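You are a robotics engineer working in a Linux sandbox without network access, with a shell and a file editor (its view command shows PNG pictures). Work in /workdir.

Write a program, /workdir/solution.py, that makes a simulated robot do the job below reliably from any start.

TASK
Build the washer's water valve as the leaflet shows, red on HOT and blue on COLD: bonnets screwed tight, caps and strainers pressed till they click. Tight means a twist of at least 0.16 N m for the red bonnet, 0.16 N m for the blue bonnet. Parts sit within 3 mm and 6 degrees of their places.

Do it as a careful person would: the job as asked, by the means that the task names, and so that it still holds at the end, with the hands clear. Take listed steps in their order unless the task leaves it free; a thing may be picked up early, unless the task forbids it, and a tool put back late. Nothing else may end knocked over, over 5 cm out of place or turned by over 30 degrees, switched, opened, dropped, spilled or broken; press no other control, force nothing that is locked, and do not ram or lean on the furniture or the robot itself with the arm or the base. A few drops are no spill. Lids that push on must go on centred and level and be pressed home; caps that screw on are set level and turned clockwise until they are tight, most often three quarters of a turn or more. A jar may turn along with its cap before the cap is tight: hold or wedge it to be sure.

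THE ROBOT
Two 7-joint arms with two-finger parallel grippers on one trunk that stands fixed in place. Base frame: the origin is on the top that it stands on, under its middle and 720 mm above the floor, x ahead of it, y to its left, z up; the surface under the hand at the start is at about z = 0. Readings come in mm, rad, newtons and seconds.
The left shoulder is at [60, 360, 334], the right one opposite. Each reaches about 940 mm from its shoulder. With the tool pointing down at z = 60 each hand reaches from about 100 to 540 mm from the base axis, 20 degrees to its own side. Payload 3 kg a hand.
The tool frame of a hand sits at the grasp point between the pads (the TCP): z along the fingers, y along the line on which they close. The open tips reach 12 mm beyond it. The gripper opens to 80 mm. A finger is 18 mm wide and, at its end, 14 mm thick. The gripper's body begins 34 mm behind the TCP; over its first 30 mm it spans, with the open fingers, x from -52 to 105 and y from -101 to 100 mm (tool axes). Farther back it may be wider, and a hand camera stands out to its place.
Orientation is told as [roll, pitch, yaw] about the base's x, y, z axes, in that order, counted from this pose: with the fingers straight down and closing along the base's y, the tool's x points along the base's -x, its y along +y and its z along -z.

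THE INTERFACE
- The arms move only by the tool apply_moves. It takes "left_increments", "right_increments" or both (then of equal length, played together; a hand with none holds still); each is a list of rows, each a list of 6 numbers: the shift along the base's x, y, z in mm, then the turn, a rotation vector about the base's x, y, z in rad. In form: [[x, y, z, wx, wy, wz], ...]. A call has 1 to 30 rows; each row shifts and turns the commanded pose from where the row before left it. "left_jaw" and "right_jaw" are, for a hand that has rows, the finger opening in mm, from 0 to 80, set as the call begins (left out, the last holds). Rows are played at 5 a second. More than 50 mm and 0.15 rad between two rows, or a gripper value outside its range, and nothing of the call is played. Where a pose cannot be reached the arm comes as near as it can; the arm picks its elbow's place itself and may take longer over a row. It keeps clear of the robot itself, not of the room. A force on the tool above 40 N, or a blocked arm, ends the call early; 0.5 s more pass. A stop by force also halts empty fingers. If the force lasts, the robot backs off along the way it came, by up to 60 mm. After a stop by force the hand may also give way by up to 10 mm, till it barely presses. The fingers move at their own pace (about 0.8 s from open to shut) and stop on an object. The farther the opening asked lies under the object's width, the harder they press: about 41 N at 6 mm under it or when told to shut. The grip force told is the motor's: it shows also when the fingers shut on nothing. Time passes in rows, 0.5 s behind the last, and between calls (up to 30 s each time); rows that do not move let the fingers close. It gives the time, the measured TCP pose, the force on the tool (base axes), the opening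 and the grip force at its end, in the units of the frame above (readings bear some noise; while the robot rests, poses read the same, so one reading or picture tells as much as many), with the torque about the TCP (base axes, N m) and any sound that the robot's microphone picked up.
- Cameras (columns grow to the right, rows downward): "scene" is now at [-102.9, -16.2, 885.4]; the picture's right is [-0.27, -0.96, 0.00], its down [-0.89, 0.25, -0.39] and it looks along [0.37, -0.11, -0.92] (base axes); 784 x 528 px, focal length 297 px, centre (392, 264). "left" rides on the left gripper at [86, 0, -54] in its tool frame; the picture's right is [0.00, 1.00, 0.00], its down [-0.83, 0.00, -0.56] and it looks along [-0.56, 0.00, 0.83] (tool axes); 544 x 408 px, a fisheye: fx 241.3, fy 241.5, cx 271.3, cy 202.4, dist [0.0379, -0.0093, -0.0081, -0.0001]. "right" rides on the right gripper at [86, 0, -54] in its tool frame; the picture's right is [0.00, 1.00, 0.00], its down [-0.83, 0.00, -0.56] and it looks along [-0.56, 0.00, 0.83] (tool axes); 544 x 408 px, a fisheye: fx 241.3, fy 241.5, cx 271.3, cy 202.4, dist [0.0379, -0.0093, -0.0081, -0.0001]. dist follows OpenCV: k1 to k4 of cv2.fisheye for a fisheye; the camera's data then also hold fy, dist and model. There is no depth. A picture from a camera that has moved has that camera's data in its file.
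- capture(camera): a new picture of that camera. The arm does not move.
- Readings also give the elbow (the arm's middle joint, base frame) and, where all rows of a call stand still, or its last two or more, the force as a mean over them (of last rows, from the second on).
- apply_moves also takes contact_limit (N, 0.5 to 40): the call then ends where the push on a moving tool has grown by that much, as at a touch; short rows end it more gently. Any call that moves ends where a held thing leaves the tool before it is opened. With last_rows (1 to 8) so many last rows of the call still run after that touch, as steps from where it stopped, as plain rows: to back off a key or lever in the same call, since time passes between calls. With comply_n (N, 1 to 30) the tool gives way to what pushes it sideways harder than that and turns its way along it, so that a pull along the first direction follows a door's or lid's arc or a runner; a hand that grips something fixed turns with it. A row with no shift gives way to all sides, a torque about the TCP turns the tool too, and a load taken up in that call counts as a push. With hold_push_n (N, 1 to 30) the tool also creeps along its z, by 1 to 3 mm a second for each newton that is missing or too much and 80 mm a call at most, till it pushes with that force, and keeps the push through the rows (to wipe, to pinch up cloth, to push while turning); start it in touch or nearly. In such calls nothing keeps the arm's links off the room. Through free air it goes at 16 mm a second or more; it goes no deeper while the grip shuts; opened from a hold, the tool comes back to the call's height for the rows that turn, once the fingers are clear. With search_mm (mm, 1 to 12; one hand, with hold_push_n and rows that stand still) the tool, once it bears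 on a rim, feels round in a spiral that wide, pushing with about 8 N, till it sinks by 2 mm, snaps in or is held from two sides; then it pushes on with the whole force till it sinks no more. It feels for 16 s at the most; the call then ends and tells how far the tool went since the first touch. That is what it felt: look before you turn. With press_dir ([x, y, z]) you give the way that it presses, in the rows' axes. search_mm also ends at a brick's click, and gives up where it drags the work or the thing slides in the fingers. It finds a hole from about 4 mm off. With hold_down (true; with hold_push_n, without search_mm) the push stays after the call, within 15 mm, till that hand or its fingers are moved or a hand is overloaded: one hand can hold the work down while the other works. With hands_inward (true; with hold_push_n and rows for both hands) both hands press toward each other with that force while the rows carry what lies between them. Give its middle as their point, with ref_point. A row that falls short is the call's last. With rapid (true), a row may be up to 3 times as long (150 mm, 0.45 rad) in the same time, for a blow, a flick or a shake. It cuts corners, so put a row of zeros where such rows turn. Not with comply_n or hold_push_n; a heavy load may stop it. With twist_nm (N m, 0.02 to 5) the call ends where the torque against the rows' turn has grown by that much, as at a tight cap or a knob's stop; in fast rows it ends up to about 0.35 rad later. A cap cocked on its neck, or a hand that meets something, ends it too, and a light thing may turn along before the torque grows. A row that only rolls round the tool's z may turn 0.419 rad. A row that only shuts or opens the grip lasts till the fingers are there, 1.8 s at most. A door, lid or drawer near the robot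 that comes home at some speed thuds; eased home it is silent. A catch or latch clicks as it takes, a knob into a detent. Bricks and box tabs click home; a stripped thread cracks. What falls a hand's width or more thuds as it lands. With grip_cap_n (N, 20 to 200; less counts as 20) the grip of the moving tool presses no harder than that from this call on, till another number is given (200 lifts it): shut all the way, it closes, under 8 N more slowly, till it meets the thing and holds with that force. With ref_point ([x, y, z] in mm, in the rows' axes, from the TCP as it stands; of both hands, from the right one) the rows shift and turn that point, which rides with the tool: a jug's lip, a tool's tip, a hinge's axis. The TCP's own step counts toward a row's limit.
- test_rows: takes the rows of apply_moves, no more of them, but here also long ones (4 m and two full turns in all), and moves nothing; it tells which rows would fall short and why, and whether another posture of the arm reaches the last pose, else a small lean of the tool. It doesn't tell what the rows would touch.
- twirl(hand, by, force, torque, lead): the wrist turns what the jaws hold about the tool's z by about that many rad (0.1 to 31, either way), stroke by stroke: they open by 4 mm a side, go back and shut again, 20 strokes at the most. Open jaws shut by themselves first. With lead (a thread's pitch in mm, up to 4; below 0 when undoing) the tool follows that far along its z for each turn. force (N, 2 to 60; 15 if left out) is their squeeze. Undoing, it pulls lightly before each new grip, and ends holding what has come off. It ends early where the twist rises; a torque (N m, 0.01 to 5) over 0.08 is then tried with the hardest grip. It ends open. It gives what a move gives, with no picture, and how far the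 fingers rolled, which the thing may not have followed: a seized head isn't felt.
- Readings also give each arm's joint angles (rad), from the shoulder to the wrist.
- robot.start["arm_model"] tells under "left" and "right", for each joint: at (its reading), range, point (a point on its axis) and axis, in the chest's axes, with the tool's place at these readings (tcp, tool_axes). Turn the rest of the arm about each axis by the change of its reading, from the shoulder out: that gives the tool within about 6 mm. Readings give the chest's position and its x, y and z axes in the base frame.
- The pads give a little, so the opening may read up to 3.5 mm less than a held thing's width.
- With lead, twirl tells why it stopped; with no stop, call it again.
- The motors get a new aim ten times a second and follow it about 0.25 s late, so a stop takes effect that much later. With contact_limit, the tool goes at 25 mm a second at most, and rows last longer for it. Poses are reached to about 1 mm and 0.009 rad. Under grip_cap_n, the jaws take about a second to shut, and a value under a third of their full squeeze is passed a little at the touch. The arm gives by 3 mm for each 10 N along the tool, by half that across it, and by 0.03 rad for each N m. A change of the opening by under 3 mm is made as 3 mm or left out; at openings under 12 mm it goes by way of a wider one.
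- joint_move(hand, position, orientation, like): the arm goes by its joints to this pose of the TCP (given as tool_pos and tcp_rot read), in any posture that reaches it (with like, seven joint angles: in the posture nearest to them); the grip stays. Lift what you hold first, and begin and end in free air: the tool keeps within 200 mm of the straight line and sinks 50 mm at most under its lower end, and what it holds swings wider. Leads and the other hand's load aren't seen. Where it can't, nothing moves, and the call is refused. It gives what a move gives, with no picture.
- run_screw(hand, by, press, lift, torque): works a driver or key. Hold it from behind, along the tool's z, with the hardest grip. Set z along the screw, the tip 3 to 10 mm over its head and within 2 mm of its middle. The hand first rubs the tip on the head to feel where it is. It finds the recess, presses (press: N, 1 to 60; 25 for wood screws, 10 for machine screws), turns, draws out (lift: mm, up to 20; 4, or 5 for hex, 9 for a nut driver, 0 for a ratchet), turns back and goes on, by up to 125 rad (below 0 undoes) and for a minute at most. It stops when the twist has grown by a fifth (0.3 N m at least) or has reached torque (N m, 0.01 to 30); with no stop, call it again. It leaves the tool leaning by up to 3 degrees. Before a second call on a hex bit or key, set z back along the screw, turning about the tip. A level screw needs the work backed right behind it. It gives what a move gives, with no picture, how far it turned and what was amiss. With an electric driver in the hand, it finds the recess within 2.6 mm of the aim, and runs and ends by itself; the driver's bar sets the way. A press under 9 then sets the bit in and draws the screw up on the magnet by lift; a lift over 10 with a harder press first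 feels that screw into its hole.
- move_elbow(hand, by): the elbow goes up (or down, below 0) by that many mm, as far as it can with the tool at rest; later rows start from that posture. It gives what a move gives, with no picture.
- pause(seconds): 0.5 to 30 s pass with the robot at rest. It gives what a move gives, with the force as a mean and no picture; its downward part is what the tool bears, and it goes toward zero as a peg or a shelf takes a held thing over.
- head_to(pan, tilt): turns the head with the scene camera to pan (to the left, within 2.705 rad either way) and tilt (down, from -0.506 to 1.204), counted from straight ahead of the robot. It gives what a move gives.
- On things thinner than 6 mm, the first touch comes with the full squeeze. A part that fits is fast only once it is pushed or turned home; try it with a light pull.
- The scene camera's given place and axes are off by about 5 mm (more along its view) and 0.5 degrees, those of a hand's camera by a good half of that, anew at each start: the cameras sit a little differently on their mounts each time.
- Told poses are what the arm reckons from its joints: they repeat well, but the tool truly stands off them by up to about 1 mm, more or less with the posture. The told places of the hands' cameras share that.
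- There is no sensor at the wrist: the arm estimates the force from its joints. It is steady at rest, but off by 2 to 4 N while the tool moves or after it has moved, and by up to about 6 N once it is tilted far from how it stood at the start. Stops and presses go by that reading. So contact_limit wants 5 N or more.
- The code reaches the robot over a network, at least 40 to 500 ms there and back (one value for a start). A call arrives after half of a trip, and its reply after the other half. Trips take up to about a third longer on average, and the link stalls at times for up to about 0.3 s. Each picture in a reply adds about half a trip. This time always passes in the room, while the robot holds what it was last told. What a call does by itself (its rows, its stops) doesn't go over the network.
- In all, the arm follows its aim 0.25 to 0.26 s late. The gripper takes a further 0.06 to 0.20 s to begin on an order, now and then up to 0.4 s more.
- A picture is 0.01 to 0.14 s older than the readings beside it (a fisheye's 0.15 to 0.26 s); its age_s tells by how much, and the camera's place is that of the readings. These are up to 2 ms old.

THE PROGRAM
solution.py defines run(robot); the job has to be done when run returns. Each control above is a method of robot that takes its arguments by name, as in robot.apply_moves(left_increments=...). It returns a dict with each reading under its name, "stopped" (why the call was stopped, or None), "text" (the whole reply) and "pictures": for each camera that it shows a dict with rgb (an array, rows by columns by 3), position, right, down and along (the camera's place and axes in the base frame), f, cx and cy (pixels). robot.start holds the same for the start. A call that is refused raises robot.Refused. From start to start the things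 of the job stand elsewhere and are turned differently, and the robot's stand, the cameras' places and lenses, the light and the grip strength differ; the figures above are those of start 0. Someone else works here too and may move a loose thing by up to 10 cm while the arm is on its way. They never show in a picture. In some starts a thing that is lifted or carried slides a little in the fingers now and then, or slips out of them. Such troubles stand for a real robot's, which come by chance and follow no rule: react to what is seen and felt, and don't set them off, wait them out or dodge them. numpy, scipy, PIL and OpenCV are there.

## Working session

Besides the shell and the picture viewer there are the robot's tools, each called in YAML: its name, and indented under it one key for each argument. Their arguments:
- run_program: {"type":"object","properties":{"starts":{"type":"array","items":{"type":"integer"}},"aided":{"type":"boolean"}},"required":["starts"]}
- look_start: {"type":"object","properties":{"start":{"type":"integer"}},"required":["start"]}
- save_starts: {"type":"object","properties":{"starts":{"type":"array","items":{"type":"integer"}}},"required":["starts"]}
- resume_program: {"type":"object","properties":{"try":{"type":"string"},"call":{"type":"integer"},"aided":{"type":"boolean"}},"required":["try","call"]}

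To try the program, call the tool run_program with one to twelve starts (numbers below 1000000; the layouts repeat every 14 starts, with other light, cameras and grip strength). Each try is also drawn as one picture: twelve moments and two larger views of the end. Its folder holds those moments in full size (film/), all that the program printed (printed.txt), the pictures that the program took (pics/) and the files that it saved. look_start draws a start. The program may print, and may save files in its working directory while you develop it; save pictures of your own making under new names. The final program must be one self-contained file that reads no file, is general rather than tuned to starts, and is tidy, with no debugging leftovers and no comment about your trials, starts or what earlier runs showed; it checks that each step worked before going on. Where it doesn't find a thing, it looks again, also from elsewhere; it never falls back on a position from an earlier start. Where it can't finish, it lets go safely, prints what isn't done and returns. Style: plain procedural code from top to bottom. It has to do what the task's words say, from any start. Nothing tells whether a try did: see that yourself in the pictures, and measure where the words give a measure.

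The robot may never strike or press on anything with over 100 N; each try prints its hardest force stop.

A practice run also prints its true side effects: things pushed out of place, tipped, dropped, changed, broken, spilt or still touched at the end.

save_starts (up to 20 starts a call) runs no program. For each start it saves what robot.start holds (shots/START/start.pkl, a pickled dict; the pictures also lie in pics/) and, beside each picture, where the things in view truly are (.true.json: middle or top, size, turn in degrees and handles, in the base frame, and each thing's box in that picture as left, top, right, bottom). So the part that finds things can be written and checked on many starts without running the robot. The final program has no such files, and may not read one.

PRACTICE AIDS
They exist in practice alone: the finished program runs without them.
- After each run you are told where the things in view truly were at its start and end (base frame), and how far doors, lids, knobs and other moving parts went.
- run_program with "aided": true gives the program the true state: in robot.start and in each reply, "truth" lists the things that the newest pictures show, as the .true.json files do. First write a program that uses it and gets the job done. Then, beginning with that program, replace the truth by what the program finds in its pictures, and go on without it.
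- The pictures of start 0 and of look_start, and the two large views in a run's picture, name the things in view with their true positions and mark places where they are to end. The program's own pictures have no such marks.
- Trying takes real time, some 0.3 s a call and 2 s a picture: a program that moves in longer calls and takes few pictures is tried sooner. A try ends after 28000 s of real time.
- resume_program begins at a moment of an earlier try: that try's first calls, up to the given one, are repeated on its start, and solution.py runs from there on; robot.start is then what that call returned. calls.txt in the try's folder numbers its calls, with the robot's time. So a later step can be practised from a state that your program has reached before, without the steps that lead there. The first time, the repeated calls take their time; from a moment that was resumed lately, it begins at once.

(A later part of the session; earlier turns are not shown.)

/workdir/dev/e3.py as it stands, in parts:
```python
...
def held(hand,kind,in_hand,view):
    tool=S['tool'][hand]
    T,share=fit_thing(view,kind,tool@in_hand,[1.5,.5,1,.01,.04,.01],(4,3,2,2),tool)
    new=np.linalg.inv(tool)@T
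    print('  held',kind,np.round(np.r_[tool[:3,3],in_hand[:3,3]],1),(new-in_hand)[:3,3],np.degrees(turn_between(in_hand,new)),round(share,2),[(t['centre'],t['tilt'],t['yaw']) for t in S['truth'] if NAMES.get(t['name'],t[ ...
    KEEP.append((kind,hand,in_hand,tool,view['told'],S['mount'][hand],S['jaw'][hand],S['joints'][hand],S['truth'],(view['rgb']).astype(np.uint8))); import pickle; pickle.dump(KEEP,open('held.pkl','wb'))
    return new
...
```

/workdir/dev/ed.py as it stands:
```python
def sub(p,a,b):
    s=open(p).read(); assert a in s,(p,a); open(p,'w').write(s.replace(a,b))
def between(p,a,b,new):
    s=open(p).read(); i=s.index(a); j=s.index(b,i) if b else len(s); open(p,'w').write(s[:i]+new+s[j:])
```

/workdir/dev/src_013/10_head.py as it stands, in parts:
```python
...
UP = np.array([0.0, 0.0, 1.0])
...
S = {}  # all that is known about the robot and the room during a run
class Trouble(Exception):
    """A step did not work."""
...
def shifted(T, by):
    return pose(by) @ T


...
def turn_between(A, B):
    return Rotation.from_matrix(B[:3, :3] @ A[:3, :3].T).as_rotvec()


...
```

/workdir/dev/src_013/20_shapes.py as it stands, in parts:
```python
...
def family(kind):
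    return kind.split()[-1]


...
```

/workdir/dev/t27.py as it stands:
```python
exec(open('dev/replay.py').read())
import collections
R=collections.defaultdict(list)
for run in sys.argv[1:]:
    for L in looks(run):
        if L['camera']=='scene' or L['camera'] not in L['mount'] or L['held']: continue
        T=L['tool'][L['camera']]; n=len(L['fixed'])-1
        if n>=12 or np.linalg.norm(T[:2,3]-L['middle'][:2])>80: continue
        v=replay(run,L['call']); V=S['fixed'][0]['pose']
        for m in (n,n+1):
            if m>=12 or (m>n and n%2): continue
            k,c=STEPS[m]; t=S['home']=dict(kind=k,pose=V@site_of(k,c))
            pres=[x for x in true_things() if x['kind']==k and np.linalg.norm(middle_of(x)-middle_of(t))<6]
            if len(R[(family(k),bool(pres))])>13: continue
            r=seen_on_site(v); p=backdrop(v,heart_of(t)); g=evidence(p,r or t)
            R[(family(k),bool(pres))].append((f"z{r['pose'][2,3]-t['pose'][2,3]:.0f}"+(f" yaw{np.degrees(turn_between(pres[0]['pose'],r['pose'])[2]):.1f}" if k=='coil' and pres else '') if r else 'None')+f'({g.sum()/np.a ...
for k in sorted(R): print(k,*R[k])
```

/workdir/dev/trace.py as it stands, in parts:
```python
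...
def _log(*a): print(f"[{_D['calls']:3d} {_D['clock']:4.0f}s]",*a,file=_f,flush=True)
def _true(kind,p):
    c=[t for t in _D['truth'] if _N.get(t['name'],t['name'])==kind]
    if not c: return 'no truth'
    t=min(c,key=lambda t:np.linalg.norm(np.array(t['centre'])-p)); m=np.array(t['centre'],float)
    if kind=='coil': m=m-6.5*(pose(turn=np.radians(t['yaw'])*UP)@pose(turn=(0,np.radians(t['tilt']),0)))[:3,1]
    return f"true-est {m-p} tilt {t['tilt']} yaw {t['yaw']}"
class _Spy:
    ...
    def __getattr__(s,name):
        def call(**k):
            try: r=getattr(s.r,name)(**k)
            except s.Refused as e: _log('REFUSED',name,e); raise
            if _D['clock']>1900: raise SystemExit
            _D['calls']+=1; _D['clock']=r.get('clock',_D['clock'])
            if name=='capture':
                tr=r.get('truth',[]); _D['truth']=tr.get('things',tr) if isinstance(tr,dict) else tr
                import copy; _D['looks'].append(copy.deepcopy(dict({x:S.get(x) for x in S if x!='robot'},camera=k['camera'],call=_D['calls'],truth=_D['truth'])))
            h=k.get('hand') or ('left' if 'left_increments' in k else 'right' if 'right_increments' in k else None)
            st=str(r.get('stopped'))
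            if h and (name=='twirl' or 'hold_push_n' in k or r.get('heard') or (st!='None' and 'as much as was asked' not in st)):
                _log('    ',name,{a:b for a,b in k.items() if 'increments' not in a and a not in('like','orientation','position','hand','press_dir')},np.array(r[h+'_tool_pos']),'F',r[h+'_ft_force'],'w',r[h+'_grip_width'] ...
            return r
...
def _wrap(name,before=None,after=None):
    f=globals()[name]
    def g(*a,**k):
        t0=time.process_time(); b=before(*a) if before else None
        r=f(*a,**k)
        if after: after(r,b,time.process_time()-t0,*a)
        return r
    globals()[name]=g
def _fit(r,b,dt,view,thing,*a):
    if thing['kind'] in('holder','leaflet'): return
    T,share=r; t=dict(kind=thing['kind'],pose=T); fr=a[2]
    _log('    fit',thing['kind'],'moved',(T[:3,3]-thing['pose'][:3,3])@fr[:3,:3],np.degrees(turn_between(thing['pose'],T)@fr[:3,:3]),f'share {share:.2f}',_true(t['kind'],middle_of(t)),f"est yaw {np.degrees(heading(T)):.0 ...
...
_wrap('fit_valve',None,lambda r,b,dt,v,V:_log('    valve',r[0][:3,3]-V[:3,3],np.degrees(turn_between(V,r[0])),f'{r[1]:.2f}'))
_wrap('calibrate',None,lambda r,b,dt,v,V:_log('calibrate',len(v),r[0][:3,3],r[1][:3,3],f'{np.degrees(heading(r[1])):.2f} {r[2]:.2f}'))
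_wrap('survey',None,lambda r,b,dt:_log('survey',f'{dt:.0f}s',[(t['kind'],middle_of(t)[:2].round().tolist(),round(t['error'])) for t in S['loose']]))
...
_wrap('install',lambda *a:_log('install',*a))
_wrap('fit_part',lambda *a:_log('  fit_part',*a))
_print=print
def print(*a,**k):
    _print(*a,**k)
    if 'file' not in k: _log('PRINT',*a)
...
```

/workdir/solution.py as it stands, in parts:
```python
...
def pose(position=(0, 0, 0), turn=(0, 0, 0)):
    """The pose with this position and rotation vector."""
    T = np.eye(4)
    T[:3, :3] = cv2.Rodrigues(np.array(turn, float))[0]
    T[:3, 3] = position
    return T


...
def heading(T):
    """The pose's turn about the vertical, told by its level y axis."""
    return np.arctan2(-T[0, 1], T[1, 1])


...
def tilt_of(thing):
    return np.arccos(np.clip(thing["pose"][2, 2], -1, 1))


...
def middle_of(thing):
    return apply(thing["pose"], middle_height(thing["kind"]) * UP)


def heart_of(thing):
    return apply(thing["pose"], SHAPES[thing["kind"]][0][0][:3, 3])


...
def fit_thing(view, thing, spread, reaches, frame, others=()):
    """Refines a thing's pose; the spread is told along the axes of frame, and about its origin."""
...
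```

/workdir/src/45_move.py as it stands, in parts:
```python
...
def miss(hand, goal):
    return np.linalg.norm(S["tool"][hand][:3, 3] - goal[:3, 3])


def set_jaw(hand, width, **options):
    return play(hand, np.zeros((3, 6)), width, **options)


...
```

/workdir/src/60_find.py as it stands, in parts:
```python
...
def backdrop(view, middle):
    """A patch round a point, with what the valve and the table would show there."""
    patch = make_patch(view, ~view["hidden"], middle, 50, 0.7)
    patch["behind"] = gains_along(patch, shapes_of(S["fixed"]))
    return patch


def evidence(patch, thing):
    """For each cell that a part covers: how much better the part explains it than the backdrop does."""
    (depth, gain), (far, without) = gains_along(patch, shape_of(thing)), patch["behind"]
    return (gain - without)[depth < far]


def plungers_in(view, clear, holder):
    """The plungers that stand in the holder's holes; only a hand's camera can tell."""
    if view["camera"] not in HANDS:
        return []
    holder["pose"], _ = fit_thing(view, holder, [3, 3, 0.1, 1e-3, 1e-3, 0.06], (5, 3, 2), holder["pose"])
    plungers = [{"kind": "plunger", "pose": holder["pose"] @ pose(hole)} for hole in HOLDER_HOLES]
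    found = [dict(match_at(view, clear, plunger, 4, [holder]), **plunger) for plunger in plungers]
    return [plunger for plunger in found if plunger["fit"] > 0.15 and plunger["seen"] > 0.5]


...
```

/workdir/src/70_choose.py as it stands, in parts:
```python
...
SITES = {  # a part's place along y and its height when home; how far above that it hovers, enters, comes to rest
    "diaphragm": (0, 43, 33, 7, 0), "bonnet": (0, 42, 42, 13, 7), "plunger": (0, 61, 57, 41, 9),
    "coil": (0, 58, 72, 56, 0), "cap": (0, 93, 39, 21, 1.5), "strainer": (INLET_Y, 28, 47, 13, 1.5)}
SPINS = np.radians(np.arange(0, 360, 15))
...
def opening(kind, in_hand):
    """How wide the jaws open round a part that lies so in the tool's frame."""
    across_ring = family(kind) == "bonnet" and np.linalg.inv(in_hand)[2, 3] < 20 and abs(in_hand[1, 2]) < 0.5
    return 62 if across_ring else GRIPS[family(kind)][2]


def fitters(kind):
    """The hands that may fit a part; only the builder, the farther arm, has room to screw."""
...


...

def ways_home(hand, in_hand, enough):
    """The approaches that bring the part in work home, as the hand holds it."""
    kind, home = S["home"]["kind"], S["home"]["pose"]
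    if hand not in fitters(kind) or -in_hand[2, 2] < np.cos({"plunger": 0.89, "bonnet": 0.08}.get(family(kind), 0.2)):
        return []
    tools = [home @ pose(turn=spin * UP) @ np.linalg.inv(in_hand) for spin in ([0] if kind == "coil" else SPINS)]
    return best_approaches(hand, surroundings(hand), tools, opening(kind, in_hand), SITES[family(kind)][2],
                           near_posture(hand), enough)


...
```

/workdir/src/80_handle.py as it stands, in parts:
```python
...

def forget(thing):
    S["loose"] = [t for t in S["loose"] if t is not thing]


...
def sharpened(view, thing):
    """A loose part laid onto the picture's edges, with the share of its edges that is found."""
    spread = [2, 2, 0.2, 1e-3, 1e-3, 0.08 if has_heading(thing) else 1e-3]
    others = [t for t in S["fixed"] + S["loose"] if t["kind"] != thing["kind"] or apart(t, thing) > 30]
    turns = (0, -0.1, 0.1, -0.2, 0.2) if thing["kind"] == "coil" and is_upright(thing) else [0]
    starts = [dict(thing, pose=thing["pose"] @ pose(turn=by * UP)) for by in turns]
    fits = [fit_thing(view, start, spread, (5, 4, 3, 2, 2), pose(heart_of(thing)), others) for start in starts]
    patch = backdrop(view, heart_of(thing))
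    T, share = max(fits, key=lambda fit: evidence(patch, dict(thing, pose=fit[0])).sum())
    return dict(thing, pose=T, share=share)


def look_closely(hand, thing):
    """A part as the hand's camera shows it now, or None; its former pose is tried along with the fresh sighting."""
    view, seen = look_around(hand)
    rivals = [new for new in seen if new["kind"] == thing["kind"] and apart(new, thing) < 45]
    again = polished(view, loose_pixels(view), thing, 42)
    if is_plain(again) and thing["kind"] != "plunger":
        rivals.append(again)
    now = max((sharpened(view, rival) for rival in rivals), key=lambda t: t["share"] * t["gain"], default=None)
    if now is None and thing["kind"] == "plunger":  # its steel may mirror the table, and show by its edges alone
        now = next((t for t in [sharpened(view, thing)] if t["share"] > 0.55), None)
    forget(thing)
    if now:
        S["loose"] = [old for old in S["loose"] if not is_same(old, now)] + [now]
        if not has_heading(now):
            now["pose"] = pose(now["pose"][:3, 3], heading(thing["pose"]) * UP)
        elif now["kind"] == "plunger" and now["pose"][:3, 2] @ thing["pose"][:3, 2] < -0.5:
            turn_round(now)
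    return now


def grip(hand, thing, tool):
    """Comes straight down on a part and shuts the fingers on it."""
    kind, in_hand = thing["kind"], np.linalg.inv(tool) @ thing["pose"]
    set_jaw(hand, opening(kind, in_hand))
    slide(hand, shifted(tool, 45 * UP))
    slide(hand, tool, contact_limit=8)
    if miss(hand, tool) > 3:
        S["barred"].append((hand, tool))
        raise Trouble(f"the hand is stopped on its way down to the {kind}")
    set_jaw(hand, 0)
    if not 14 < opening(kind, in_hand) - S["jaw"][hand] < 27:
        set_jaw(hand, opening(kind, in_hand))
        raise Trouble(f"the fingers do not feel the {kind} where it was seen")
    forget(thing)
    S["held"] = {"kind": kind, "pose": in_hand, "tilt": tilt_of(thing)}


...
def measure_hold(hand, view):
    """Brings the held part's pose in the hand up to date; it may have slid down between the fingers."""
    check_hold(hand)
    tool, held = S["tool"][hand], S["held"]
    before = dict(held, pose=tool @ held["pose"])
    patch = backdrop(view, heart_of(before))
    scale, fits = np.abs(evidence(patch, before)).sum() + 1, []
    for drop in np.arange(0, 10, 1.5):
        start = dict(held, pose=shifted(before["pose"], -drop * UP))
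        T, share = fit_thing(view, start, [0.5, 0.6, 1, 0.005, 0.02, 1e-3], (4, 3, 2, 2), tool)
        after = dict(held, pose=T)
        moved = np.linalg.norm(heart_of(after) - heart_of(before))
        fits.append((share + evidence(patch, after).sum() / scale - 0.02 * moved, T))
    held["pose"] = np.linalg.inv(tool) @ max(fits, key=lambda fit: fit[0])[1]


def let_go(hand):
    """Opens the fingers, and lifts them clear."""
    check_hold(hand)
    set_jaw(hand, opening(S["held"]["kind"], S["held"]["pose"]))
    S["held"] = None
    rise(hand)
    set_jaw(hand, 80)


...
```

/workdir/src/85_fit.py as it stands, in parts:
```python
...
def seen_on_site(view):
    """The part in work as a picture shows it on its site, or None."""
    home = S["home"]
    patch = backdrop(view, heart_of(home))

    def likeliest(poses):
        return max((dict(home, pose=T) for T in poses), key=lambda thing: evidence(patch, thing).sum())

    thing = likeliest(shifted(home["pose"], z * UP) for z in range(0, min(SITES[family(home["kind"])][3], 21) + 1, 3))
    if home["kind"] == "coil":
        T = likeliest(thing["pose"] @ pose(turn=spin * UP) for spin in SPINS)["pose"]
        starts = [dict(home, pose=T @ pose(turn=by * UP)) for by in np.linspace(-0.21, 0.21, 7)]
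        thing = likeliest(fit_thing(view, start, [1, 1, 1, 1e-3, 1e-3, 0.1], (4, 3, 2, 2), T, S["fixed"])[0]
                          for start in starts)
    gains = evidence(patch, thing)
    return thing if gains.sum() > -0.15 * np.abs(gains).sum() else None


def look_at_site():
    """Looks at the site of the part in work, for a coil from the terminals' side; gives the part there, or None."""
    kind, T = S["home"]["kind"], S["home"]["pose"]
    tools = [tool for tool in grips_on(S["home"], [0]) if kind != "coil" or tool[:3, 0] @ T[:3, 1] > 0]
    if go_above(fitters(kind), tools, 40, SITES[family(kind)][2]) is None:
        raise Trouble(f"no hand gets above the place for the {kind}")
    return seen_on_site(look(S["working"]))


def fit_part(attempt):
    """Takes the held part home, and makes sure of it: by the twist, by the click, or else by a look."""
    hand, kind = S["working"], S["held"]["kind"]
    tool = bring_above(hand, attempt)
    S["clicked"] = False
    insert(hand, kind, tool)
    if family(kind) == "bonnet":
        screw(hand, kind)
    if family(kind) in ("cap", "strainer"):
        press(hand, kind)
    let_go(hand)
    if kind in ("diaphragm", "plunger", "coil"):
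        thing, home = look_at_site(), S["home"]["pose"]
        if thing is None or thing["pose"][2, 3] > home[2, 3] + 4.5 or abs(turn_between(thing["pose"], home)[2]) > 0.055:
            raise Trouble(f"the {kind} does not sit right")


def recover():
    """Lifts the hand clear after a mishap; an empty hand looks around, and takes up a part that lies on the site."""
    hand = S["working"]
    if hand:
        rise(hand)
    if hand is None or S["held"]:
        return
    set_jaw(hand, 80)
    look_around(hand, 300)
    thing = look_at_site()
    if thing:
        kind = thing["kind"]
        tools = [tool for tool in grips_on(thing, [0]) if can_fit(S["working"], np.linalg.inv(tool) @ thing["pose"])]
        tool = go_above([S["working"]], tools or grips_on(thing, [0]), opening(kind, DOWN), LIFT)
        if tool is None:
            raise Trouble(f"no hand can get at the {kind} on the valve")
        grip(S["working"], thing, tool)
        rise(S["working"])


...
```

```bash
cd /workdir && python - <<'E'
exec(open('dev/ed.py').read())
f='src/85_fit.py'
between(f,'    def likeliest(poses):','    if home["kind"] == "coil":','''    def likeliest(poses):
        return max((dict(home, pose=T) for T in poses),
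                   key=lambda thing: evidence(patch, thing).sum() * (1 - 0.02 * (thing["pose"] - home["pose"])[2, 3]))

    thing = likeliest(shifted(home["pose"], z * UP) for z in range(0, min(SITES[family(home["kind"])][3], 21) + 1, 3))
''')
sub(f,'''        thing, home = look_at_site(), S["home"]["pose"]
        if thing is None or thing["pose"][2, 3] > home[2, 3] + 4.5 or abs(turn_between(thing["pose"], home)[2]) > 0.055:
''','''        thing = look_at_site()
        if thing is None or abs(turn_between(thing["pose"], S["home"]["pose"])[2]) > 0.055:
''')
sub(f,'''if kind != "coil" or tool[:3, 0] @ T[:3, 1] > 0]''','''if is_in_view(kind, np.linalg.inv(tool) @ T)]''')
f='src/70_choose.py'
between(f,'def ways_home','    tools = [home @','''def is_in_view(kind, in_hand):
    """Whether the hand's camera can tell how a part is turned; for a coil it has to face the terminals."""
    return kind != "coil" or in_hand[0, 1] > 0


def ways_home(hand, in_hand, enough):
    """The approaches that bring the part in work home, as the hand holds it."""
    kind, home = S["home"]["kind"], S["home"]["pose"]
    steepest = {"plunger": 0.89, "bonnet": 0.08}.get(family(kind), 0.2)
    if hand not in fitters(kind) or -in_hand[2, 2] < np.cos(steepest) or not is_in_view(kind, in_hand):
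        return []
''')
f='src/80_handle.py'
between(f,'    if miss(hand, tool) > 3:\n        S["barred"]','    forget(thing)\n    S["held"]','''    arrived = miss(hand, tool) < 3
    if arrived:
        set_jaw(hand, 0)
    if not 14 < opening(kind, in_hand) - S["jaw"][hand] < 27:
        set_jaw(hand, opening(kind, in_hand))
        S["barred"].append((hand, tool))
        raise Trouble(f"the fingers do not feel the {kind} where it was seen" if arrived
                      else f"the hand is stopped on its way down to the {kind}")
''')
E
sed -i '/^STEPS=/d' dev/t4.py
(python dev/t4.py 0 1 2 3 4 5 6 > /tmp/o1 2>&1 & python dev/t4.py 7 8 9 10 11 12 13 > /tmp/o2 2>&1; wait; cat /tmp/o1 /tmp/o2 | grep -o -E "^[0-9]+ |coil:[^;]*;|!!![^;]*;" | tr '\n' ' '); python dev/t27.py 013_start196 013_start201 013_start207 013_start205 | grep True
```

```text
0  coil:B-0; coil:B-0; 1  coil:B-14>-14[2s] B-0; coil:h-0>-0[1s] B-0; 2  coil:B-14>-14[1s] B-0; coil:B46>46[3s] B-0; 3  coil:B-0; coil:h-0>-0[3s] B-0; 4  coil:B-0; coil:B-0; 5  coil:B-0; coil:B-0; 6  coil:h-0>-0[1s] B-0; coil:B-0; 7  coil:B-0; coil:B-0; 8  coil:B-0; coil:B-14>-14[1s] B-0; 9  coil:B-14>-14[1s] B-0; coil:B-0; 10  coil:B-0; coil:h-0>-0[1s] B-0; 11  coil:B-0; coil:B-34>-34[4s] B-0; 12  coil:B-0; coil:B-14>-14[1s] B-0; 13  coil:B-26>-26[2s] B-0; coil:B-0; ('bonnet', True) z0(1.00) z0(0.98) z0(1.00) z0(0.99) z0(1.00) z0(0.99) z0(1.00) z0(0.99)
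('cap', True) z0(1.00) z0(1.00) z0(1.00) z0(1.00)
('coil', True) z0 yaw0.8(0.91) z-0 yaw0.1(0.97) z-0 yaw-33.6(0.96) z-0 yaw3.7(0.88) z1 yaw1.4(0.92)
('diaphragm', True) z3(0.67) z3(0.71) z3(0.61) z3(0.59) z3(0.70) z3(0.79) z3(0.78) z3(0.62)
('plunger', True) z3(0.91) z0(0.92) z0(0.77) z0(0.83) z3(0.76) z0(0.60) z0(0.95) z0(0.87)
('strainer', True) z3(0.41) z3(0.70) z3(0.21) z3(0.51)
```

```bash
cd /workdir && python - <<'E'
exec(open('dev/ed.py').read())
sub('src/60_find.py','''def plungers_in(''','''def best_fit(view, thing, starts, spread, frame, others=()):
    """Fits a part from several starting poses; gives the fit that agrees best with edges, colours and belief."""
    patch = backdrop(view, heart_of(thing))
    scale, fits = np.abs(evidence(patch, thing)).sum() + 1, []
    for start in starts:
        T, share = fit_thing(view, dict(thing, pose=start), spread, (4, 4, 3, 2, 2), frame, others)
        fits.append(dict(thing, pose=T, share=share))
    return max(fits, key=lambda fit: fit["share"] + evidence(patch, fit).sum() / scale
               - 0.02 * np.linalg.norm(heart_of(fit) - heart_of(thing)))


def spun(T, turns):
    return [T @ pose(turn=turn * UP) for turn in turns]


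def plungers_in(''')
f='src/80_handle.py'
between(f,'    starts = [dict(thing, pose=thing["pose"] @','def look_closely','''    return best_fit(view, thing, spun(thing["pose"], turns), spread, pose(heart_of(thing)), others)


''')
between(f,'    patch = backdrop(view, heart_of(before))','def let_go','''    starts = [shifted(before["pose"], -drop * UP) for drop in np.arange(0, 10, 1.5)]
    after = best_fit(view, before, starts, [0.5, 0.6, 1, 0.005, 0.02, 1e-3], tool)
    held["pose"] = np.linalg.inv(tool) @ after["pose"]


''')
f='src/85_fit.py'
between(f,'    def likeliest(poses):','    gains = evidence(patch, thing)','''    heights = range(0, min(SITES[family(home["kind"])][3], 21) + 1, 3)
    _, thing = max(((z, dict(home, pose=shifted(home["pose"], z * UP))) for z in heights),
                   key=lambda guess: evidence(patch, guess[1]).sum() * (1 - 0.02 * guess[0]))
    if home["kind"] == "coil":
        thing = max((dict(home, pose=T) for T in spun(thing["pose"], SPINS)), key=lambda t: evidence(patch, t).sum())
        starts = spun(thing["pose"], np.linspace(-0.21, 0.21, 7))
        thing = best_fit(view, thing, starts, [1, 1, 1, 1e-3, 1e-3, 0.1], thing["pose"], S["fixed"])
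''')
sub(f,'''    patch = backdrop(view, heart_of(home))

''','''    patch = backdrop(view, heart_of(home))
''')
sub('src/70_choose.py','''[home @ pose(turn=spin * UP) @ np.linalg.inv(in_hand) for spin in ([0] if kind == "coil" else SPINS)]''','''[T @ np.linalg.inv(in_hand) for T in spun(home, [0] if kind == "coil" else SPINS)]''')
f='dev/trace.py'
between(f,'def _fit(','_wrap(\'calibrate\'','''def _fit(t,b,dt,view,thing,st,sp,fr,*a):
    T=t['pose']
    _log('    fit',thing['kind'],'moved',(T[:3,3]-thing['pose'][:3,3])@fr[:3,:3],np.degrees(turn_between(thing['pose'],T)@fr[:3,:3]),f"share {t['share']:.2f}",_true(t['kind'],middle_of(t)),f"est yaw {np.degrees(heading(T)):.0f} tilt {np.degrees(tilt_of(t)):.0f}")
_wrap('best_fit',None,_fit)
_wrap('fit_valve',None,lambda r,b,dt,v,V:_log('    valve',r[:3,3]-V[:3,3],np.degrees(turn_between(V,r))))
_wrap('seen_on_site',None,lambda r,b,dt,v:_log('    on site',r and (r['pose']-S['home']['pose'])[:3,3],_true(S['home']['kind'],middle_of(S['home']))))
_wrap('travel',None,lambda r,b,dt,h,q:r or _log('TRAVEL FAILED',h,q.round(2).tolist(),'at',S['joints'][h].round(2).tolist(),f'cpu {dt:.0f}'))
''')
sub(f,"_wrap('fit_part',lambda *a:_log('  fit_part',*a))","_wrap('fit_part',lambda *a:_log('  fit_part',S['working'],'(helper)'*(S['working']!=S['builder']),*a))")
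sub(f,"_D['clock']>1900","_D['clock']>1700")
sub(f,"except s.Refused as e: _log('REFUSED',name,e); raise","except s.Refused as e: _log('REFUSED',name,e,np.round(k.get('like',0),2).tolist()); raise")
E
python dev/t27.py 013_start196 013_start201 013_start207 013_start205 | grep "coil"; cat src/*.py dev/trace.py > solution.py; python -m pyflakes src/../solution.py 2>&1 | head; python -c "import ast;ast.parse(open('solution.py').read())"
```

```text
('coil', False) None(-0.96) None(-0.98) None(-0.95)
('coil', True) z0 yaw0.9(0.91) z-0 yaw-13.1(0.96) z-0 yaw-33.7(0.97) z-0 yaw1.0(0.88) z1 yaw1.1(0.92)
python3.13: No module named pyflakes
```

```bash
cd /workdir && cat > dev/lint.py <<'E'
import ast,builtins,glob,re,symtable
src=''.join(open(f).read() for f in sorted(glob.glob('/workdir/src/*.py')))
tree=ast.parse(src); top=symtable.symtable(src,'s','exec')
G={s.get_name() for s in top.get_symbols() if s.is_assigned() or s.is_imported() or s.is_namespace()}
used=set()
def walk(t,path):
    for s in t.get_symbols():
        n=s.get_name()
        if s.is_referenced() and (s.is_global() or t is top):
            used.add(n)
            if n not in G and not hasattr(builtins,n): print('undefined',n,path)
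        if t is not top and s.is_local() and not s.is_referenced() and not n.startswith(('_','.')) and not any(n in c.get_frees() for c in t.get_children() if c.get_type()=='function'): print('unused',n,path)
    for c in t.get_children(): walk(c,path+[c.get_name()])
walk(top,[])
print('unused globals',G-used-{'run'})
defs={n.name:n for n in tree.body if isinstance(n,ast.FunctionDef)}
for c in ast.walk(tree):
    if isinstance(c,ast.Call) and isinstance(c.func,ast.Name) and c.func.id in defs and not any(isinstance(a,ast.Starred) for a in c.args):
        a=defs[c.func.id].args; n=len(c.args)+sum(k.arg in [x.arg for x in a.args] for k in c.keywords)
        if n>len(a.args) or n<len(a.args)-len(a.defaults): print('arity',c.func.id,c.lineno)
for i,l in enumerate(src.split('\n')):
    if len(l)>120: print('long',i+1,len(l))
print(len(src.split('\n')),'lines')
E
python dev/lint.py
```

```text
unused T ['placed']
unused by ['grown']
unused jaw ['hand_balls']
unused without ['surroundings']
unused lift ['resting_posture']
unused bend ['resting_posture']
unused side ['robot_mask']
unused y0 ['robot_mask']
unused y1 ['robot_mask']
unused z0 ['robot_mask']
unused z1 ['robot_mask']
unused b ['shape_edges']
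unused corners ['shape_edges']
unused v ['fit_edges', 'offsets']
unused tilt ['best_thing']
unused T ['spun']
unused clear ['plungers_in']
unused yaw ['calibrate_hand']
unused kind ['known']
unused spot ['look_at']
unused standing ['grips_on']
unused yaws ['grips_on']
unused x ['grips_on']
unused y ['grips_on']
unused z ['grips_on']
unused thing ['pinches_on']
unused here ['best_approaches']
unused thing ['forget']
unused tool ['has_room']
unused T ['look_at_site']
unused globals set()
long 469 121
long 728 130
long 735 126
long 1135 121
long 1208 124
1794 lines
```

run_program:
  starts: [281,282,283,284,286,287,288,289,290,291,292,293]
  aided: true

```text
start 281: the program ran to its end; ended at 1098 s after 433 calls; force stops 0; side effects: none; picture: runs/016_start281/film.png
truly, at the start (base frame, mm): black diaphragm middle [400.0, -85.0, 9.0], turned -67.0 degrees; steel plunger middle [368.0, -361.0, 32.0], turned -43.0 degrees; solenoid coil middle [251.0, -370.0, 17.0], turned -74.0 degrees; black diaphragm middle [565.0, -235.0, 9.0], turned -162.0 degrees; steel plunger middle [409.0, -399.0, 32.0], turned -43.0 degrees; solenoid coil middle [529.0, -351.0, 17.0], turned 140.0 degrees; red bonnet middle [342.0, -487.0, 16.0], turned 177.0 degrees; red coil cap middle [114.0, -128.0, 13.0], turned -97.0 degrees; inlet strainer middle [145.0, 0.0, 14.0], turned 170.0 degrees; blue bonnet middle [124.0, -231.0, 16.0], turned 153.0 degrees; blue coil cap middle [626.0, -397.0, 13.0], turned -140.0 degrees; inlet strainer middle [603.0, -468.0, 14.0], turned 118.0 degrees; leaflet middle [543.0, 15.0, 133.0], turned -49.0 degrees; plunger holder middle [389.0, -380.0, 11.0], turned -43.0 degrees
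truly, at the end (base frame, mm): solenoid coil middle [328.0, -223.0, 75.0], turned -44.0 degrees; solenoid coil middle [272.0, -167.0, 75.0], turned -45.0 degrees; red bonnet middle [267.0, -171.0, 72.0], turned -70.0 degrees; red coil cap middle [267.0, -171.0, 106.0], turned -97.0 degrees; inlet strainer middle [228.0, -211.0, 42.0], turned -160.0 degrees; blue bonnet middle [324.0, -228.0, 72.0], turned -46.0 degrees; blue coil cap middle [324.0, -228.0, 106.0], turned -125.0 degrees; inlet strainer middle [284.0, -267.0, 42.0], turned 44.0 degrees; leaflet middle [543.0, 15.0, 133.0], turned -49.0 degrees
The valve is built.

start 282: the program ran to its end; ended at 1112 s after 590 calls; force stops 0; side effects: none; picture: runs/016_start282/film.png
truly, at the start (base frame, mm): black diaphragm middle [334.0, 119.0, 9.0], turned -174.0 degrees; steel plunger middle [158.0, 123.0, 32.0], turned -151.0 degrees; solenoid coil middle [543.0, 276.0, 17.0], turned -162.0 degrees; black diaphragm middle [58.0, -131.0, 9.0], turned -154.0 degrees; steel plunger middle [109.0, 96.0, 32.0], turned -151.0 degrees; solenoid coil middle [205.0, 384.0, 17.0], turned -105.0 degrees; red bonnet middle [260.0, -11.0, 16.0], turned 98.0 degrees; red coil cap middle [623.0, 438.0, 13.0], turned -123.0 degrees; inlet strainer middle [485.0, 402.0, 14.0], turned -129.0 degrees; blue bonnet middle [373.0, 351.0, 16.0], turned 176.0 degrees; blue coil cap middle [155.0, -58.0, 13.0], turned 15.0 degrees; inlet strainer middle [328.0, 18.0, 14.0], turned -25.0 degrees; leaflet middle [600.0, 59.0, 133.0], turned -140.0 degrees
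truly, at the end (base frame, mm): solenoid coil middle [329.0, 223.0, 75.0], turned -135.0 degrees; solenoid coil middle [272.0, 167.0, 75.0], turned -135.0 degrees; red bonnet middle [324.0, 228.0, 72.0], turned 1.0 degrees; red coil cap middle [324.0, 228.0, 106.0], turned -108.0 degrees; inlet strainer middle [228.0, 211.0, 42.0], turned -24.0 degrees; blue bonnet middle [267.0, 171.0, 72.0], turned -40.0 degrees; blue coil cap middle [267.0, 171.0, 106.0], turned -30.0 degrees; inlet strainer middle [284.0, 267.0, 42.0], turned -4.0 degrees
the fingers do not feel the diaphragm where it was seen; trying again
the blue bonnet slipped out of the fingers; trying again
The valve is built.

start 283: the program ran to its end; ended at 1060 s after 440 calls; force stops 0; side effects: none; picture: runs/016_start283/film.png
truly, at the start (base frame, mm): black diaphragm middle [295.0, 10.0, 9.0], turned 167.0 degrees; steel plunger middle [462.0, -249.0, 32.0], turned -12.0 degrees; solenoid coil middle [183.0, 0.0, 17.0], turned 175.0 degrees; black diaphragm middle [350.0, -365.0, 9.0], turned -18.0 degrees; steel plunger middle [517.0, -260.0, 32.0], turned -12.0 degrees; solenoid coil middle [635.0, -428.0, 17.0], turned 180.0 degrees; red bonnet middle [530.0, -519.0, 16.0], turned -38.0 degrees; red coil cap middle [155.0, -138.0, 13.0], turned -91.0 degrees; inlet strainer middle [141.0, -265.0, 14.0], turned 69.0 degrees; blue bonnet middle [44.0, -162.0, 16.0], turned -149.0 degrees; blue coil cap middle [269.0, -553.0, 13.0], turned 74.0 degrees; inlet strainer middle [422.0, -311.0, 14.0], turned -113.0 degrees; leaflet middle [603.0, -57.0, 133.0], turned -32.0 degrees; plunger holder middle [489.0, -255.0, 11.0], turned -12.0 degrees
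truly, at the end (base frame, mm): solenoid coil middle [272.0, -167.0, 75.0], turned -46.0 degrees; solenoid coil middle [329.0, -223.0, 75.0], turned -44.0 degrees; red bonnet middle [267.0, -171.0, 72.0], turned 78.0 degrees; red coil cap middle [267.0, -171.0, 106.0], turned -76.0 degrees; inlet strainer middle [228.0, -211.0, 42.0], turned 59.0 degrees; blue bonnet middle [324.0, -228.0, 72.0], turned -117.0 degrees; blue coil cap middle [324.0, -228.0, 106.0], turned 105.0 degrees; inlet strainer middle [284.0, -267.0, 42.0], turned -115.0 degrees
the strainer slipped out of the fingers; trying again
The valve is built.

start 284: the program ran to its end; ended at 1229 s after 556 calls; force stops 0; side effects: none; picture: runs/016_start284/film.png
truly, at the start (base frame, mm): black diaphragm middle [100.0, -44.0, 9.0], turned -173.0 degrees; steel plunger middle [450.0, -331.0, 32.0], turned -9.0 degrees; solenoid coil middle [253.0, 52.0, 17.0], turned 0.0 degrees; black diaphragm middle [603.0, -425.0, 9.0], turned 23.0 degrees; steel plunger middle [506.0, -339.0, 32.0], turned -9.0 degrees; solenoid coil middle [430.0, -103.0, 17.0], turned -144.0 degrees; red bonnet middle [262.0, -521.0, 16.0], turned -90.0 degrees; red coil cap middle [302.0, -98.0, 13.0], turned 52.0 degrees; inlet strainer middle [179.0, -316.0, 14.0], turned 141.0 degrees; blue bonnet middle [141.0, 112.0, 16.0], turned 38.0 degrees; blue coil cap middle [442.0, -496.0, 13.0], turned -151.0 degrees; inlet strainer middle [230.0, -369.0, 14.0], turned 85.0 degrees; leaflet middle [552.0, 8.0, 133.0], turned -40.0 degrees; plunger holder middle [478.0, -335.0, 11.0], turned -9.0 degrees
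truly, at the end (base frame, mm): solenoid coil middle [329.0, -223.0, 75.0], turned -46.0 degrees; solenoid coil middle [273.0, -167.0, 75.0], turned -48.0 degrees; red bonnet middle [267.0, -171.0, 72.0], turned -1.0 degrees; red coil cap middle [267.0, -171.0, 106.0], turned 53.0 degrees; inlet strainer middle [284.0, -267.0, 42.0], turned -158.0 degrees; blue bonnet middle [324.0, -228.0, 72.0], turned 80.0 degrees; blue coil cap middle [324.0, -228.0, 106.0], turned -135.0 degrees; inlet strainer middle [228.0, -211.0, 42.0], turned 85.0 degrees; leaflet middle [552.0, 8.0, 133.0], turned -40.0 degrees
the red bonnet slipped out of the fingers; trying again
The valve is built.

start 286: the program ran to its end; ended at 1137 s after 469 calls; force stops 0; side effects: none; picture: runs/016_start286/film.png
truly, at the start (base frame, mm): black diaphragm middle [451.0, 266.0, 9.0], turned -8.0 degrees; steel plunger middle [146.0, 74.0, 32.0], turned -162.0 degrees; solenoid coil middle [516.0, 402.0, 17.0], turned -87.0 degrees; black diaphragm middle [395.0, 98.0, 9.0], turned 113.0 degrees; steel plunger middle [93.0, 58.0, 32.0], turned -162.0 degrees; solenoid coil middle [374.0, 340.0, 17.0], turned 98.0 degrees; red bonnet middle [73.0, 218.0, 16.0], turned 76.0 degrees; red coil cap middle [390.0, 418.0, 13.0], turned 3.0 degrees; inlet strainer middle [218.0, 262.0, 14.0], turned 173.0 degrees; blue bonnet middle [634.0, 345.0, 16.0], turned -19.0 degrees; blue coil cap middle [-93.0, 175.0, 13.0], turned 71.0 degrees; inlet strainer middle [50.0, -75.0, 14.0], turned -106.0 degrees; leaflet middle [568.0, -8.0, 133.0], turned -144.0 degrees
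truly, at the end (base frame, mm): solenoid coil middle [272.0, 167.0, 75.0], turned -135.0 degrees; solenoid coil middle [329.0, 223.0, 75.0], turned -134.0 degrees; red bonnet middle [324.0, 228.0, 72.0], turned 51.0 degrees; red coil cap middle [324.0, 228.0, 106.0], turned 17.0 degrees; inlet strainer middle [284.0, 267.0, 42.0], turned 68.0 degrees; blue bonnet middle [267.0, 171.0, 72.0], turned 37.0 degrees; blue coil cap middle [267.0, 171.0, 106.0], turned 71.0 degrees; inlet strainer middle [228.0, 211.0, 42.0], turned -90.0 degrees; leaflet middle [568.0, -8.0, 133.0], turned -144.0 degrees
the fingers do not feel the coil where it was seen; trying again
The valve is built.

start 287: the program ran to its end; ended at 890 s after 381 calls; force stops 0; side effects: none; picture: runs/016_start287/film.png
truly, at the start (base frame, mm): black diaphragm middle [96.0, -107.0, 9.0], turned 16.0 degrees; steel plunger middle [395.0, -381.0, 32.0], turned -63.0 degrees; solenoid coil middle [140.0, 137.0, 17.0], turned 110.0 degrees; black diaphragm middle [478.0, -342.0, 9.0], turned 119.0 degrees; steel plunger middle [420.0, -431.0, 32.0], turned -63.0 degrees; solenoid coil middle [353.0, -97.0, 17.0], turned 162.0 degrees; red bonnet middle [653.0, -357.0, 16.0], turned -75.0 degrees; red coil cap middle [176.0, -264.0, 13.0], turned 41.0 degrees; inlet strainer middle [274.0, -87.0, 14.0], turned -132.0 degrees; blue bonnet middle [244.0, -29.0, 16.0], turned -103.0 degrees; blue coil cap middle [120.0, -191.0, 13.0], turned 29.0 degrees; inlet strainer middle [308.0, -323.0, 14.0], turned 55.0 degrees; leaflet middle [499.0, 28.0, 133.0], turned -43.0 degrees; plunger holder middle [407.0, -406.0, 11.0], turned -63.0 degrees
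truly, at the end (base frame, mm): solenoid coil middle [328.0, -223.0, 75.0], turned -46.0 degrees; solenoid coil middle [272.0, -166.0, 75.0], turned -44.0 degrees; red bonnet middle [267.0, -171.0, 72.0], turned -43.0 degrees; red coil cap middle [267.0, -171.0, 106.0], turned 71.0 degrees; inlet strainer middle [228.0, -211.0, 42.0], turned 127.0 degrees; blue bonnet middle [324.0, -228.0, 72.0], turned -34.0 degrees; blue coil cap middle [324.0, -228.0, 106.0], turned 29.0 degrees; inlet strainer middle [284.0, -267.0, 42.0], turned 70.0 degrees; leaflet middle [499.0, 28.0, 133.0], turned -43.0 degrees
The valve is built.

start 288: the program ran to its end; ended at 1707 s after 756 calls; force stops 0; side effects: none; picture: runs/016_start288/film.png
truly, at the start (base frame, mm): black diaphragm middle [243.0, -9.0, 9.0], turned 79.0 degrees; steel plunger middle [420.0, -183.0, 32.0], turned -37.0 degrees; solenoid coil middle [153.0, 106.0, 17.0], turned -163.0 degrees; black diaphragm middle [337.0, -101.0, 9.0], turned 15.0 degrees; steel plunger middle [465.0, -216.0, 32.0], turned -37.0 degrees; solenoid coil middle [293.0, -401.0, 17.0], turned 91.0 degrees; red bonnet middle [585.0, -424.0, 16.0], turned -2.0 degrees; red coil cap middle [290.0, -61.0, 13.0], turned 66.0 degrees; inlet strainer middle [107.0, 43.0, 14.0], turned 60.0 degrees; blue bonnet middle [140.0, -82.0, 16.0], turned 71.0 degrees; blue coil cap middle [558.0, -227.0, 13.0], turned -96.0 degrees; inlet strainer middle [668.0, -292.0, 14.0], turned 3.0 degrees; leaflet middle [577.0, -17.0, 133.0], turned -47.0 degrees; plunger holder middle [442.0, -199.0, 11.0], turned -37.0 degrees
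truly, at the end (base frame, mm): steel plunger middle [448.0, -196.0, 27.0], turned -117.0 degrees; solenoid coil middle [153.0, 106.0, 17.0], turned -163.0 degrees; steel plunger middle [267.0, -171.0, 87.0], turned -45.0 degrees; solenoid coil middle [293.0, -401.0, 17.0], turned 91.0 degrees; red bonnet middle [267.0, -171.0, 72.0], turned -39.0 degrees; red coil cap middle [290.0, -61.0, 13.0], turned 66.0 degrees; inlet strainer middle [107.0, 43.0, 14.0], turned 60.0 degrees; blue bonnet middle [324.0, -228.0, 72.0], turned 35.0 degrees; blue coil cap middle [558.0, -227.0, 13.0], turned -96.0 degrees; inlet strainer middle [668.0, -292.0, 14.0], turned 3.0 degrees
the hand is stopped on its way down to the blue bonnet; trying again
the plunger slipped out of the fingers; trying again
the fingers do not feel the plunger where it was seen; trying again
the fingers do not feel the plunger where it was seen; trying again
the plunger does not come to hand; trying again
the plunger does not come to hand; trying again

start 289: the program ran to its end; ended at 1129 s after 445 calls; force stops 0; side effects: none; picture: runs/016_start289/film.png
truly, at the start (base frame, mm): black diaphragm middle [605.0, 310.0, 9.0], turned -116.0 degrees; solenoid coil middle [207.0, 286.0, 17.0], turned -61.0 degrees; black diaphragm middle [28.0, -114.0, 9.0], turned 79.0 degrees; solenoid coil middle [426.0, 286.0, 17.0], turned 118.0 degrees; red bonnet middle [351.0, 80.0, 16.0], turned 171.0 degrees; red coil cap middle [379.0, 353.0, 13.0], turned -146.0 degrees; inlet strainer middle [353.0, 440.0, 14.0], turned -152.0 degrees; blue bonnet middle [501.0, 252.0, 16.0], turned 89.0 degrees; blue coil cap middle [415.0, 159.0, 13.0], turned 154.0 degrees;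 inlet strainer middle [338.0, -99.0, 14.0], turned 175.0 degrees; leaflet middle [572.0, 41.0, 133.0], turned -143.0 degrees
truly, at the end (base frame, mm): solenoid coil middle [329.0, 223.0, 75.0], turned -135.0 degrees; solenoid coil middle [273.0, 167.0, 75.0], turned -134.0 degrees; red bonnet middle [324.0, 228.0, 72.0], turned 18.0 degrees; red coil cap middle [324.0, 228.0, 106.0], turned -146.0 degrees; inlet strainer middle [228.0, 211.0, 42.0], turned -62.0 degrees; blue bonnet middle [267.0, 171.0, 72.0], turned 79.0 degrees; blue coil cap middle [267.0, 171.0, 106.0], turned 154.0 degrees; inlet strainer middle [284.0, 267.0, 42.0], turned -95.0 degrees; plunger holder middle [222.0, -6.0, 11.0], turned -149.0 degrees
the diaphragm does not go in; trying again
the coil does not sit right; trying again
The valve is built.

start 290: the program ran to its end; ended at 1019 s after 394 calls; force stops 0; side effects: none; picture: runs/016_start290/film.png
truly, at the start (base frame, mm): black diaphragm middle [127.0, -36.0, 9.0], turned 54.0 degrees; steel plunger middle [428.0, -343.0, 32.0], turned -54.0 degrees; solenoid coil middle [456.0, -206.0, 17.0], turned -88.0 degrees; black diaphragm middle [293.0, -398.0, 9.0], turned 152.0 degrees; steel plunger middle [461.0, -388.0, 32.0], turned -54.0 degrees; solenoid coil middle [565.0, -424.0, 17.0], turned 19.0 degrees; red bonnet middle [375.0, -122.0, 16.0], turned 84.0 degrees; red coil cap middle [189.0, -327.0, 13.0], turned 61.0 degrees; inlet strainer middle [13.0, -172.0, 14.0], turned -34.0 degrees; blue bonnet middle [307.0, -9.0, 16.0], turned 35.0 degrees; blue coil cap middle [346.0, -374.0, 13.0], turned -70.0 degrees; inlet strainer middle [161.0, -222.0, 14.0], turned 42.0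 degrees; leaflet middle [517.0, 39.0, 133.0], turned -53.0 degrees; plunger holder middle [444.0, -365.0, 11.0], turned -54.0 degrees
truly, at the end (base frame, mm): solenoid coil middle [272.0, -167.0, 75.0], turned -46.0 degrees; solenoid coil middle [329.0, -223.0, 75.0], turned -45.0 degrees; red bonnet middle [267.0, -171.0, 72.0], turned -1.0 degrees; red coil cap middle [267.0, -171.0, 106.0], turned 46.0 degrees; inlet strainer middle [284.0, -267.0, 42.0], turned -46.0 degrees; blue bonnet middle [324.0, -228.0, 72.0], turned 16.0 degrees; blue coil cap middle [324.0, -228.0, 106.0], turned -70.0 degrees; inlet strainer middle [228.0, -211.0, 42.0], turned 14.0 degrees; leaflet middle [517.0, 39.0, 133.0], turned -53.0 degrees
The valve is built.

start 291: the program ran to its end; ended at 1303 s after 476 calls; force stops 0; side effects: none; picture: runs/016_start291/film.png
truly, at the start (base frame, mm): black diaphragm middle [258.0, 45.0, 9.0], turned -151.0 degrees; steel plunger middle [420.0, -151.0, 32.0], turned -67.0 degrees; solenoid coil middle [348.0, -353.0, 17.0], turned 20.0 degrees; black diaphragm middle [560.0, -262.0, 9.0], turned 152.0 degrees; steel plunger middle [443.0, -202.0, 32.0], turned -67.0 degrees; solenoid coil middle [88.0, -234.0, 17.0], turned 11.0 degrees; red bonnet middle [442.0, -508.0, 16.0], turned -100.0 degrees; red coil cap middle [363.0, -99.0, 13.0], turned 20.0 degrees; inlet strainer middle [106.0, 0.0, 14.0], turned -130.0 degrees; blue bonnet middle [27.0, 153.0, 16.0], turned -44.0 degrees; inlet strainer middle [440.0, -357.0, 14.0], turned -111.0 degrees; leaflet middle [553.0, 9.0, 133.0], turned -51.0 degrees; plunger holder middle [431.0, -177.0, 11.0], turned -67.0 degrees
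truly, at the end (base frame, mm): steel plunger middle [267.0, -170.0, 87.0], turned -75.0 degrees; solenoid coil middle [394.0, -360.0, 15.0], turned -110.0 degrees; steel plunger middle [324.0, -228.0, 87.0], turned -75.0 degrees; solenoid coil middle [88.0, -234.0, 17.0], turned 11.0 degrees; red bonnet middle [267.0, -171.0, 72.0], turned -44.0 degrees; red coil cap middle [363.0, -99.0, 13.0], turned 20.0 degrees; inlet strainer middle [106.0, 0.0, 14.0], turned -130.0 degrees; blue bonnet middle [324.0, -228.0, 72.0], turned -145.0 degrees; blue coil cap middle [147.0, -437.0, 13.0], turned 136.0 degrees; inlet strainer middle [440.0, -357.0, 14.0], turned -111.0 degrees; leaflet middle [553.0, 9.0, 133.0], turned -51.0 degrees
the blue bonnet slipped out of the fingers; trying again
the coil slipped out of the fingers; trying again
the hand is stopped on its way down to the coil; trying again
the hand is stopped on its way down to the coil; trying again
the fingers do not feel the coil where it was seen; trying again
the hand is stopped on its way down to the coil; trying again
the hand is stopped on its way down to the coil; trying again
the hand is stopped on its way down to the coil; trying again
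the fingers do not feel the coil where it was seen; trying again
the fingers do not feel the coil where it was seen; trying again
the hand is stopped on its way down to the coil; trying again
Stopped: the coil could not be fitted.
Not done: coil on the red side, coil on the blue side, cap on the red side, cap on the blue side, strainer on the red side, strainer on the blue side

start 292: the program ran to its end; ended at 1064 s after 396 calls; force stops 0; side effects: none; picture: runs/016_start292/film.png
truly, at the start (base frame, mm): black diaphragm middle [395.0, 37.0, 9.0], turned -114.0 degrees; steel plunger middle [233.0, -312.0, 32.0], turned -77.0 degrees; solenoid coil middle [157.0, -9.0, 17.0], turned -21.0 degrees; black diaphragm middle [452.0, -470.0, 9.0], turned 64.0 degrees; steel plunger middle [246.0, -366.0, 32.0], turned -77.0 degrees; solenoid coil middle [405.0, -397.0, 17.0], turned 3.0 degrees; red bonnet middle [247.0, -512.0, 16.0], turned -123.0 degrees; red coil cap middle [351.0, -199.0, 13.0], turned 110.0 degrees; inlet strainer middle [367.0, 198.0, 14.0], turned -136.0 degrees; blue bonnet middle [177.0, 145.0, 16.0], turned -66.0 degrees; blue coil cap middle [129.0, -226.0, 13.0], turned 161.0 degrees; inlet strainer middle [99.0, -157.0, 14.0], turned -60.0 degrees; leaflet middle [561.0, -112.0, 133.0], turned -96.0 degrees; plunger holder middle [240.0, -339.0, 11.0], turned -77.0 degrees
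truly, at the end (base frame, mm): solenoid coil middle [275.0, -110.0, 75.0], turned -91.0 degrees; solenoid coil middle [275.0, -190.0, 75.0], turned -92.0 degrees; red bonnet middle [268.0, -110.0, 72.0], turned -106.0 degrees; red coil cap middle [268.0, -110.0, 106.0], turned 124.0 degrees; inlet strainer middle [212.0, -190.0, 42.0], turned -107.0 degrees; blue bonnet middle [268.0, -190.0, 72.0], turned 30.0 degrees; blue coil cap middle [268.0, -190.0, 106.0], turned -168.0 degrees; inlet strainer middle [212.0, -110.0, 42.0], turned -136.0 degrees
The valve is built.

start 293: the program ran to its end; ended at 951 s after 561 calls; force stops 0; side effects: none; picture: runs/016_start293/film.png
truly, at the start (base frame, mm): black diaphragm middle [192.0, -110.0, 9.0], turned -18.0 degrees; steel plunger middle [314.0, -373.0, 32.0], turned -29.0 degrees; solenoid coil middle [199.0, -328.0, 17.0], turned -125.0 degrees; black diaphragm middle [425.0, -129.0, 9.0], turned 147.0 degrees; steel plunger middle [363.0, -401.0, 32.0], turned -29.0 degrees; solenoid coil middle [292.0, -28.0, 17.0], turned -113.0 degrees; red bonnet middle [425.0, -278.0, 16.0], turned -156.0 degrees; red coil cap middle [381.0, -81.0, 13.0], turned 85.0 degrees; inlet strainer middle [97.0, 22.0, 14.0], turned 160.0 degrees; blue bonnet middle [196.0, 60.0, 16.0], turned 62.0 degrees; blue coil cap middle [400.0, -183.0, 13.0], turned -129.0 degrees; inlet strainer middle [493.0, -418.0, 14.0], turned 140.0 degrees; leaflet middle [558.0, -43.0, 133.0], turned -39.0 degrees; plunger holder middle [339.0, -387.0, 11.0], turned -29.0 degrees
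truly, at the end (base frame, mm): solenoid coil middle [272.0, -166.0, 75.0], turned -42.0 degrees; solenoid coil middle [329.0, -223.0, 75.0], turned -45.0 degrees; red bonnet middle [267.0, -171.0, 72.0], turned 12.0 degrees; red coil cap middle [267.0, -171.0, 106.0], turned 71.0 degrees; inlet strainer middle [228.0, -211.0, 42.0], turned -169.0 degrees; blue bonnet middle [324.0, -228.0, 72.0], turned 51.0 degrees; blue coil cap middle [324.0, -228.0, 106.0], turned -129.0 degrees; inlet strainer middle [284.0, -267.0, 42.0], turned 67.0 degrees
the coil does not sit right; trying again
The valve is built.
```

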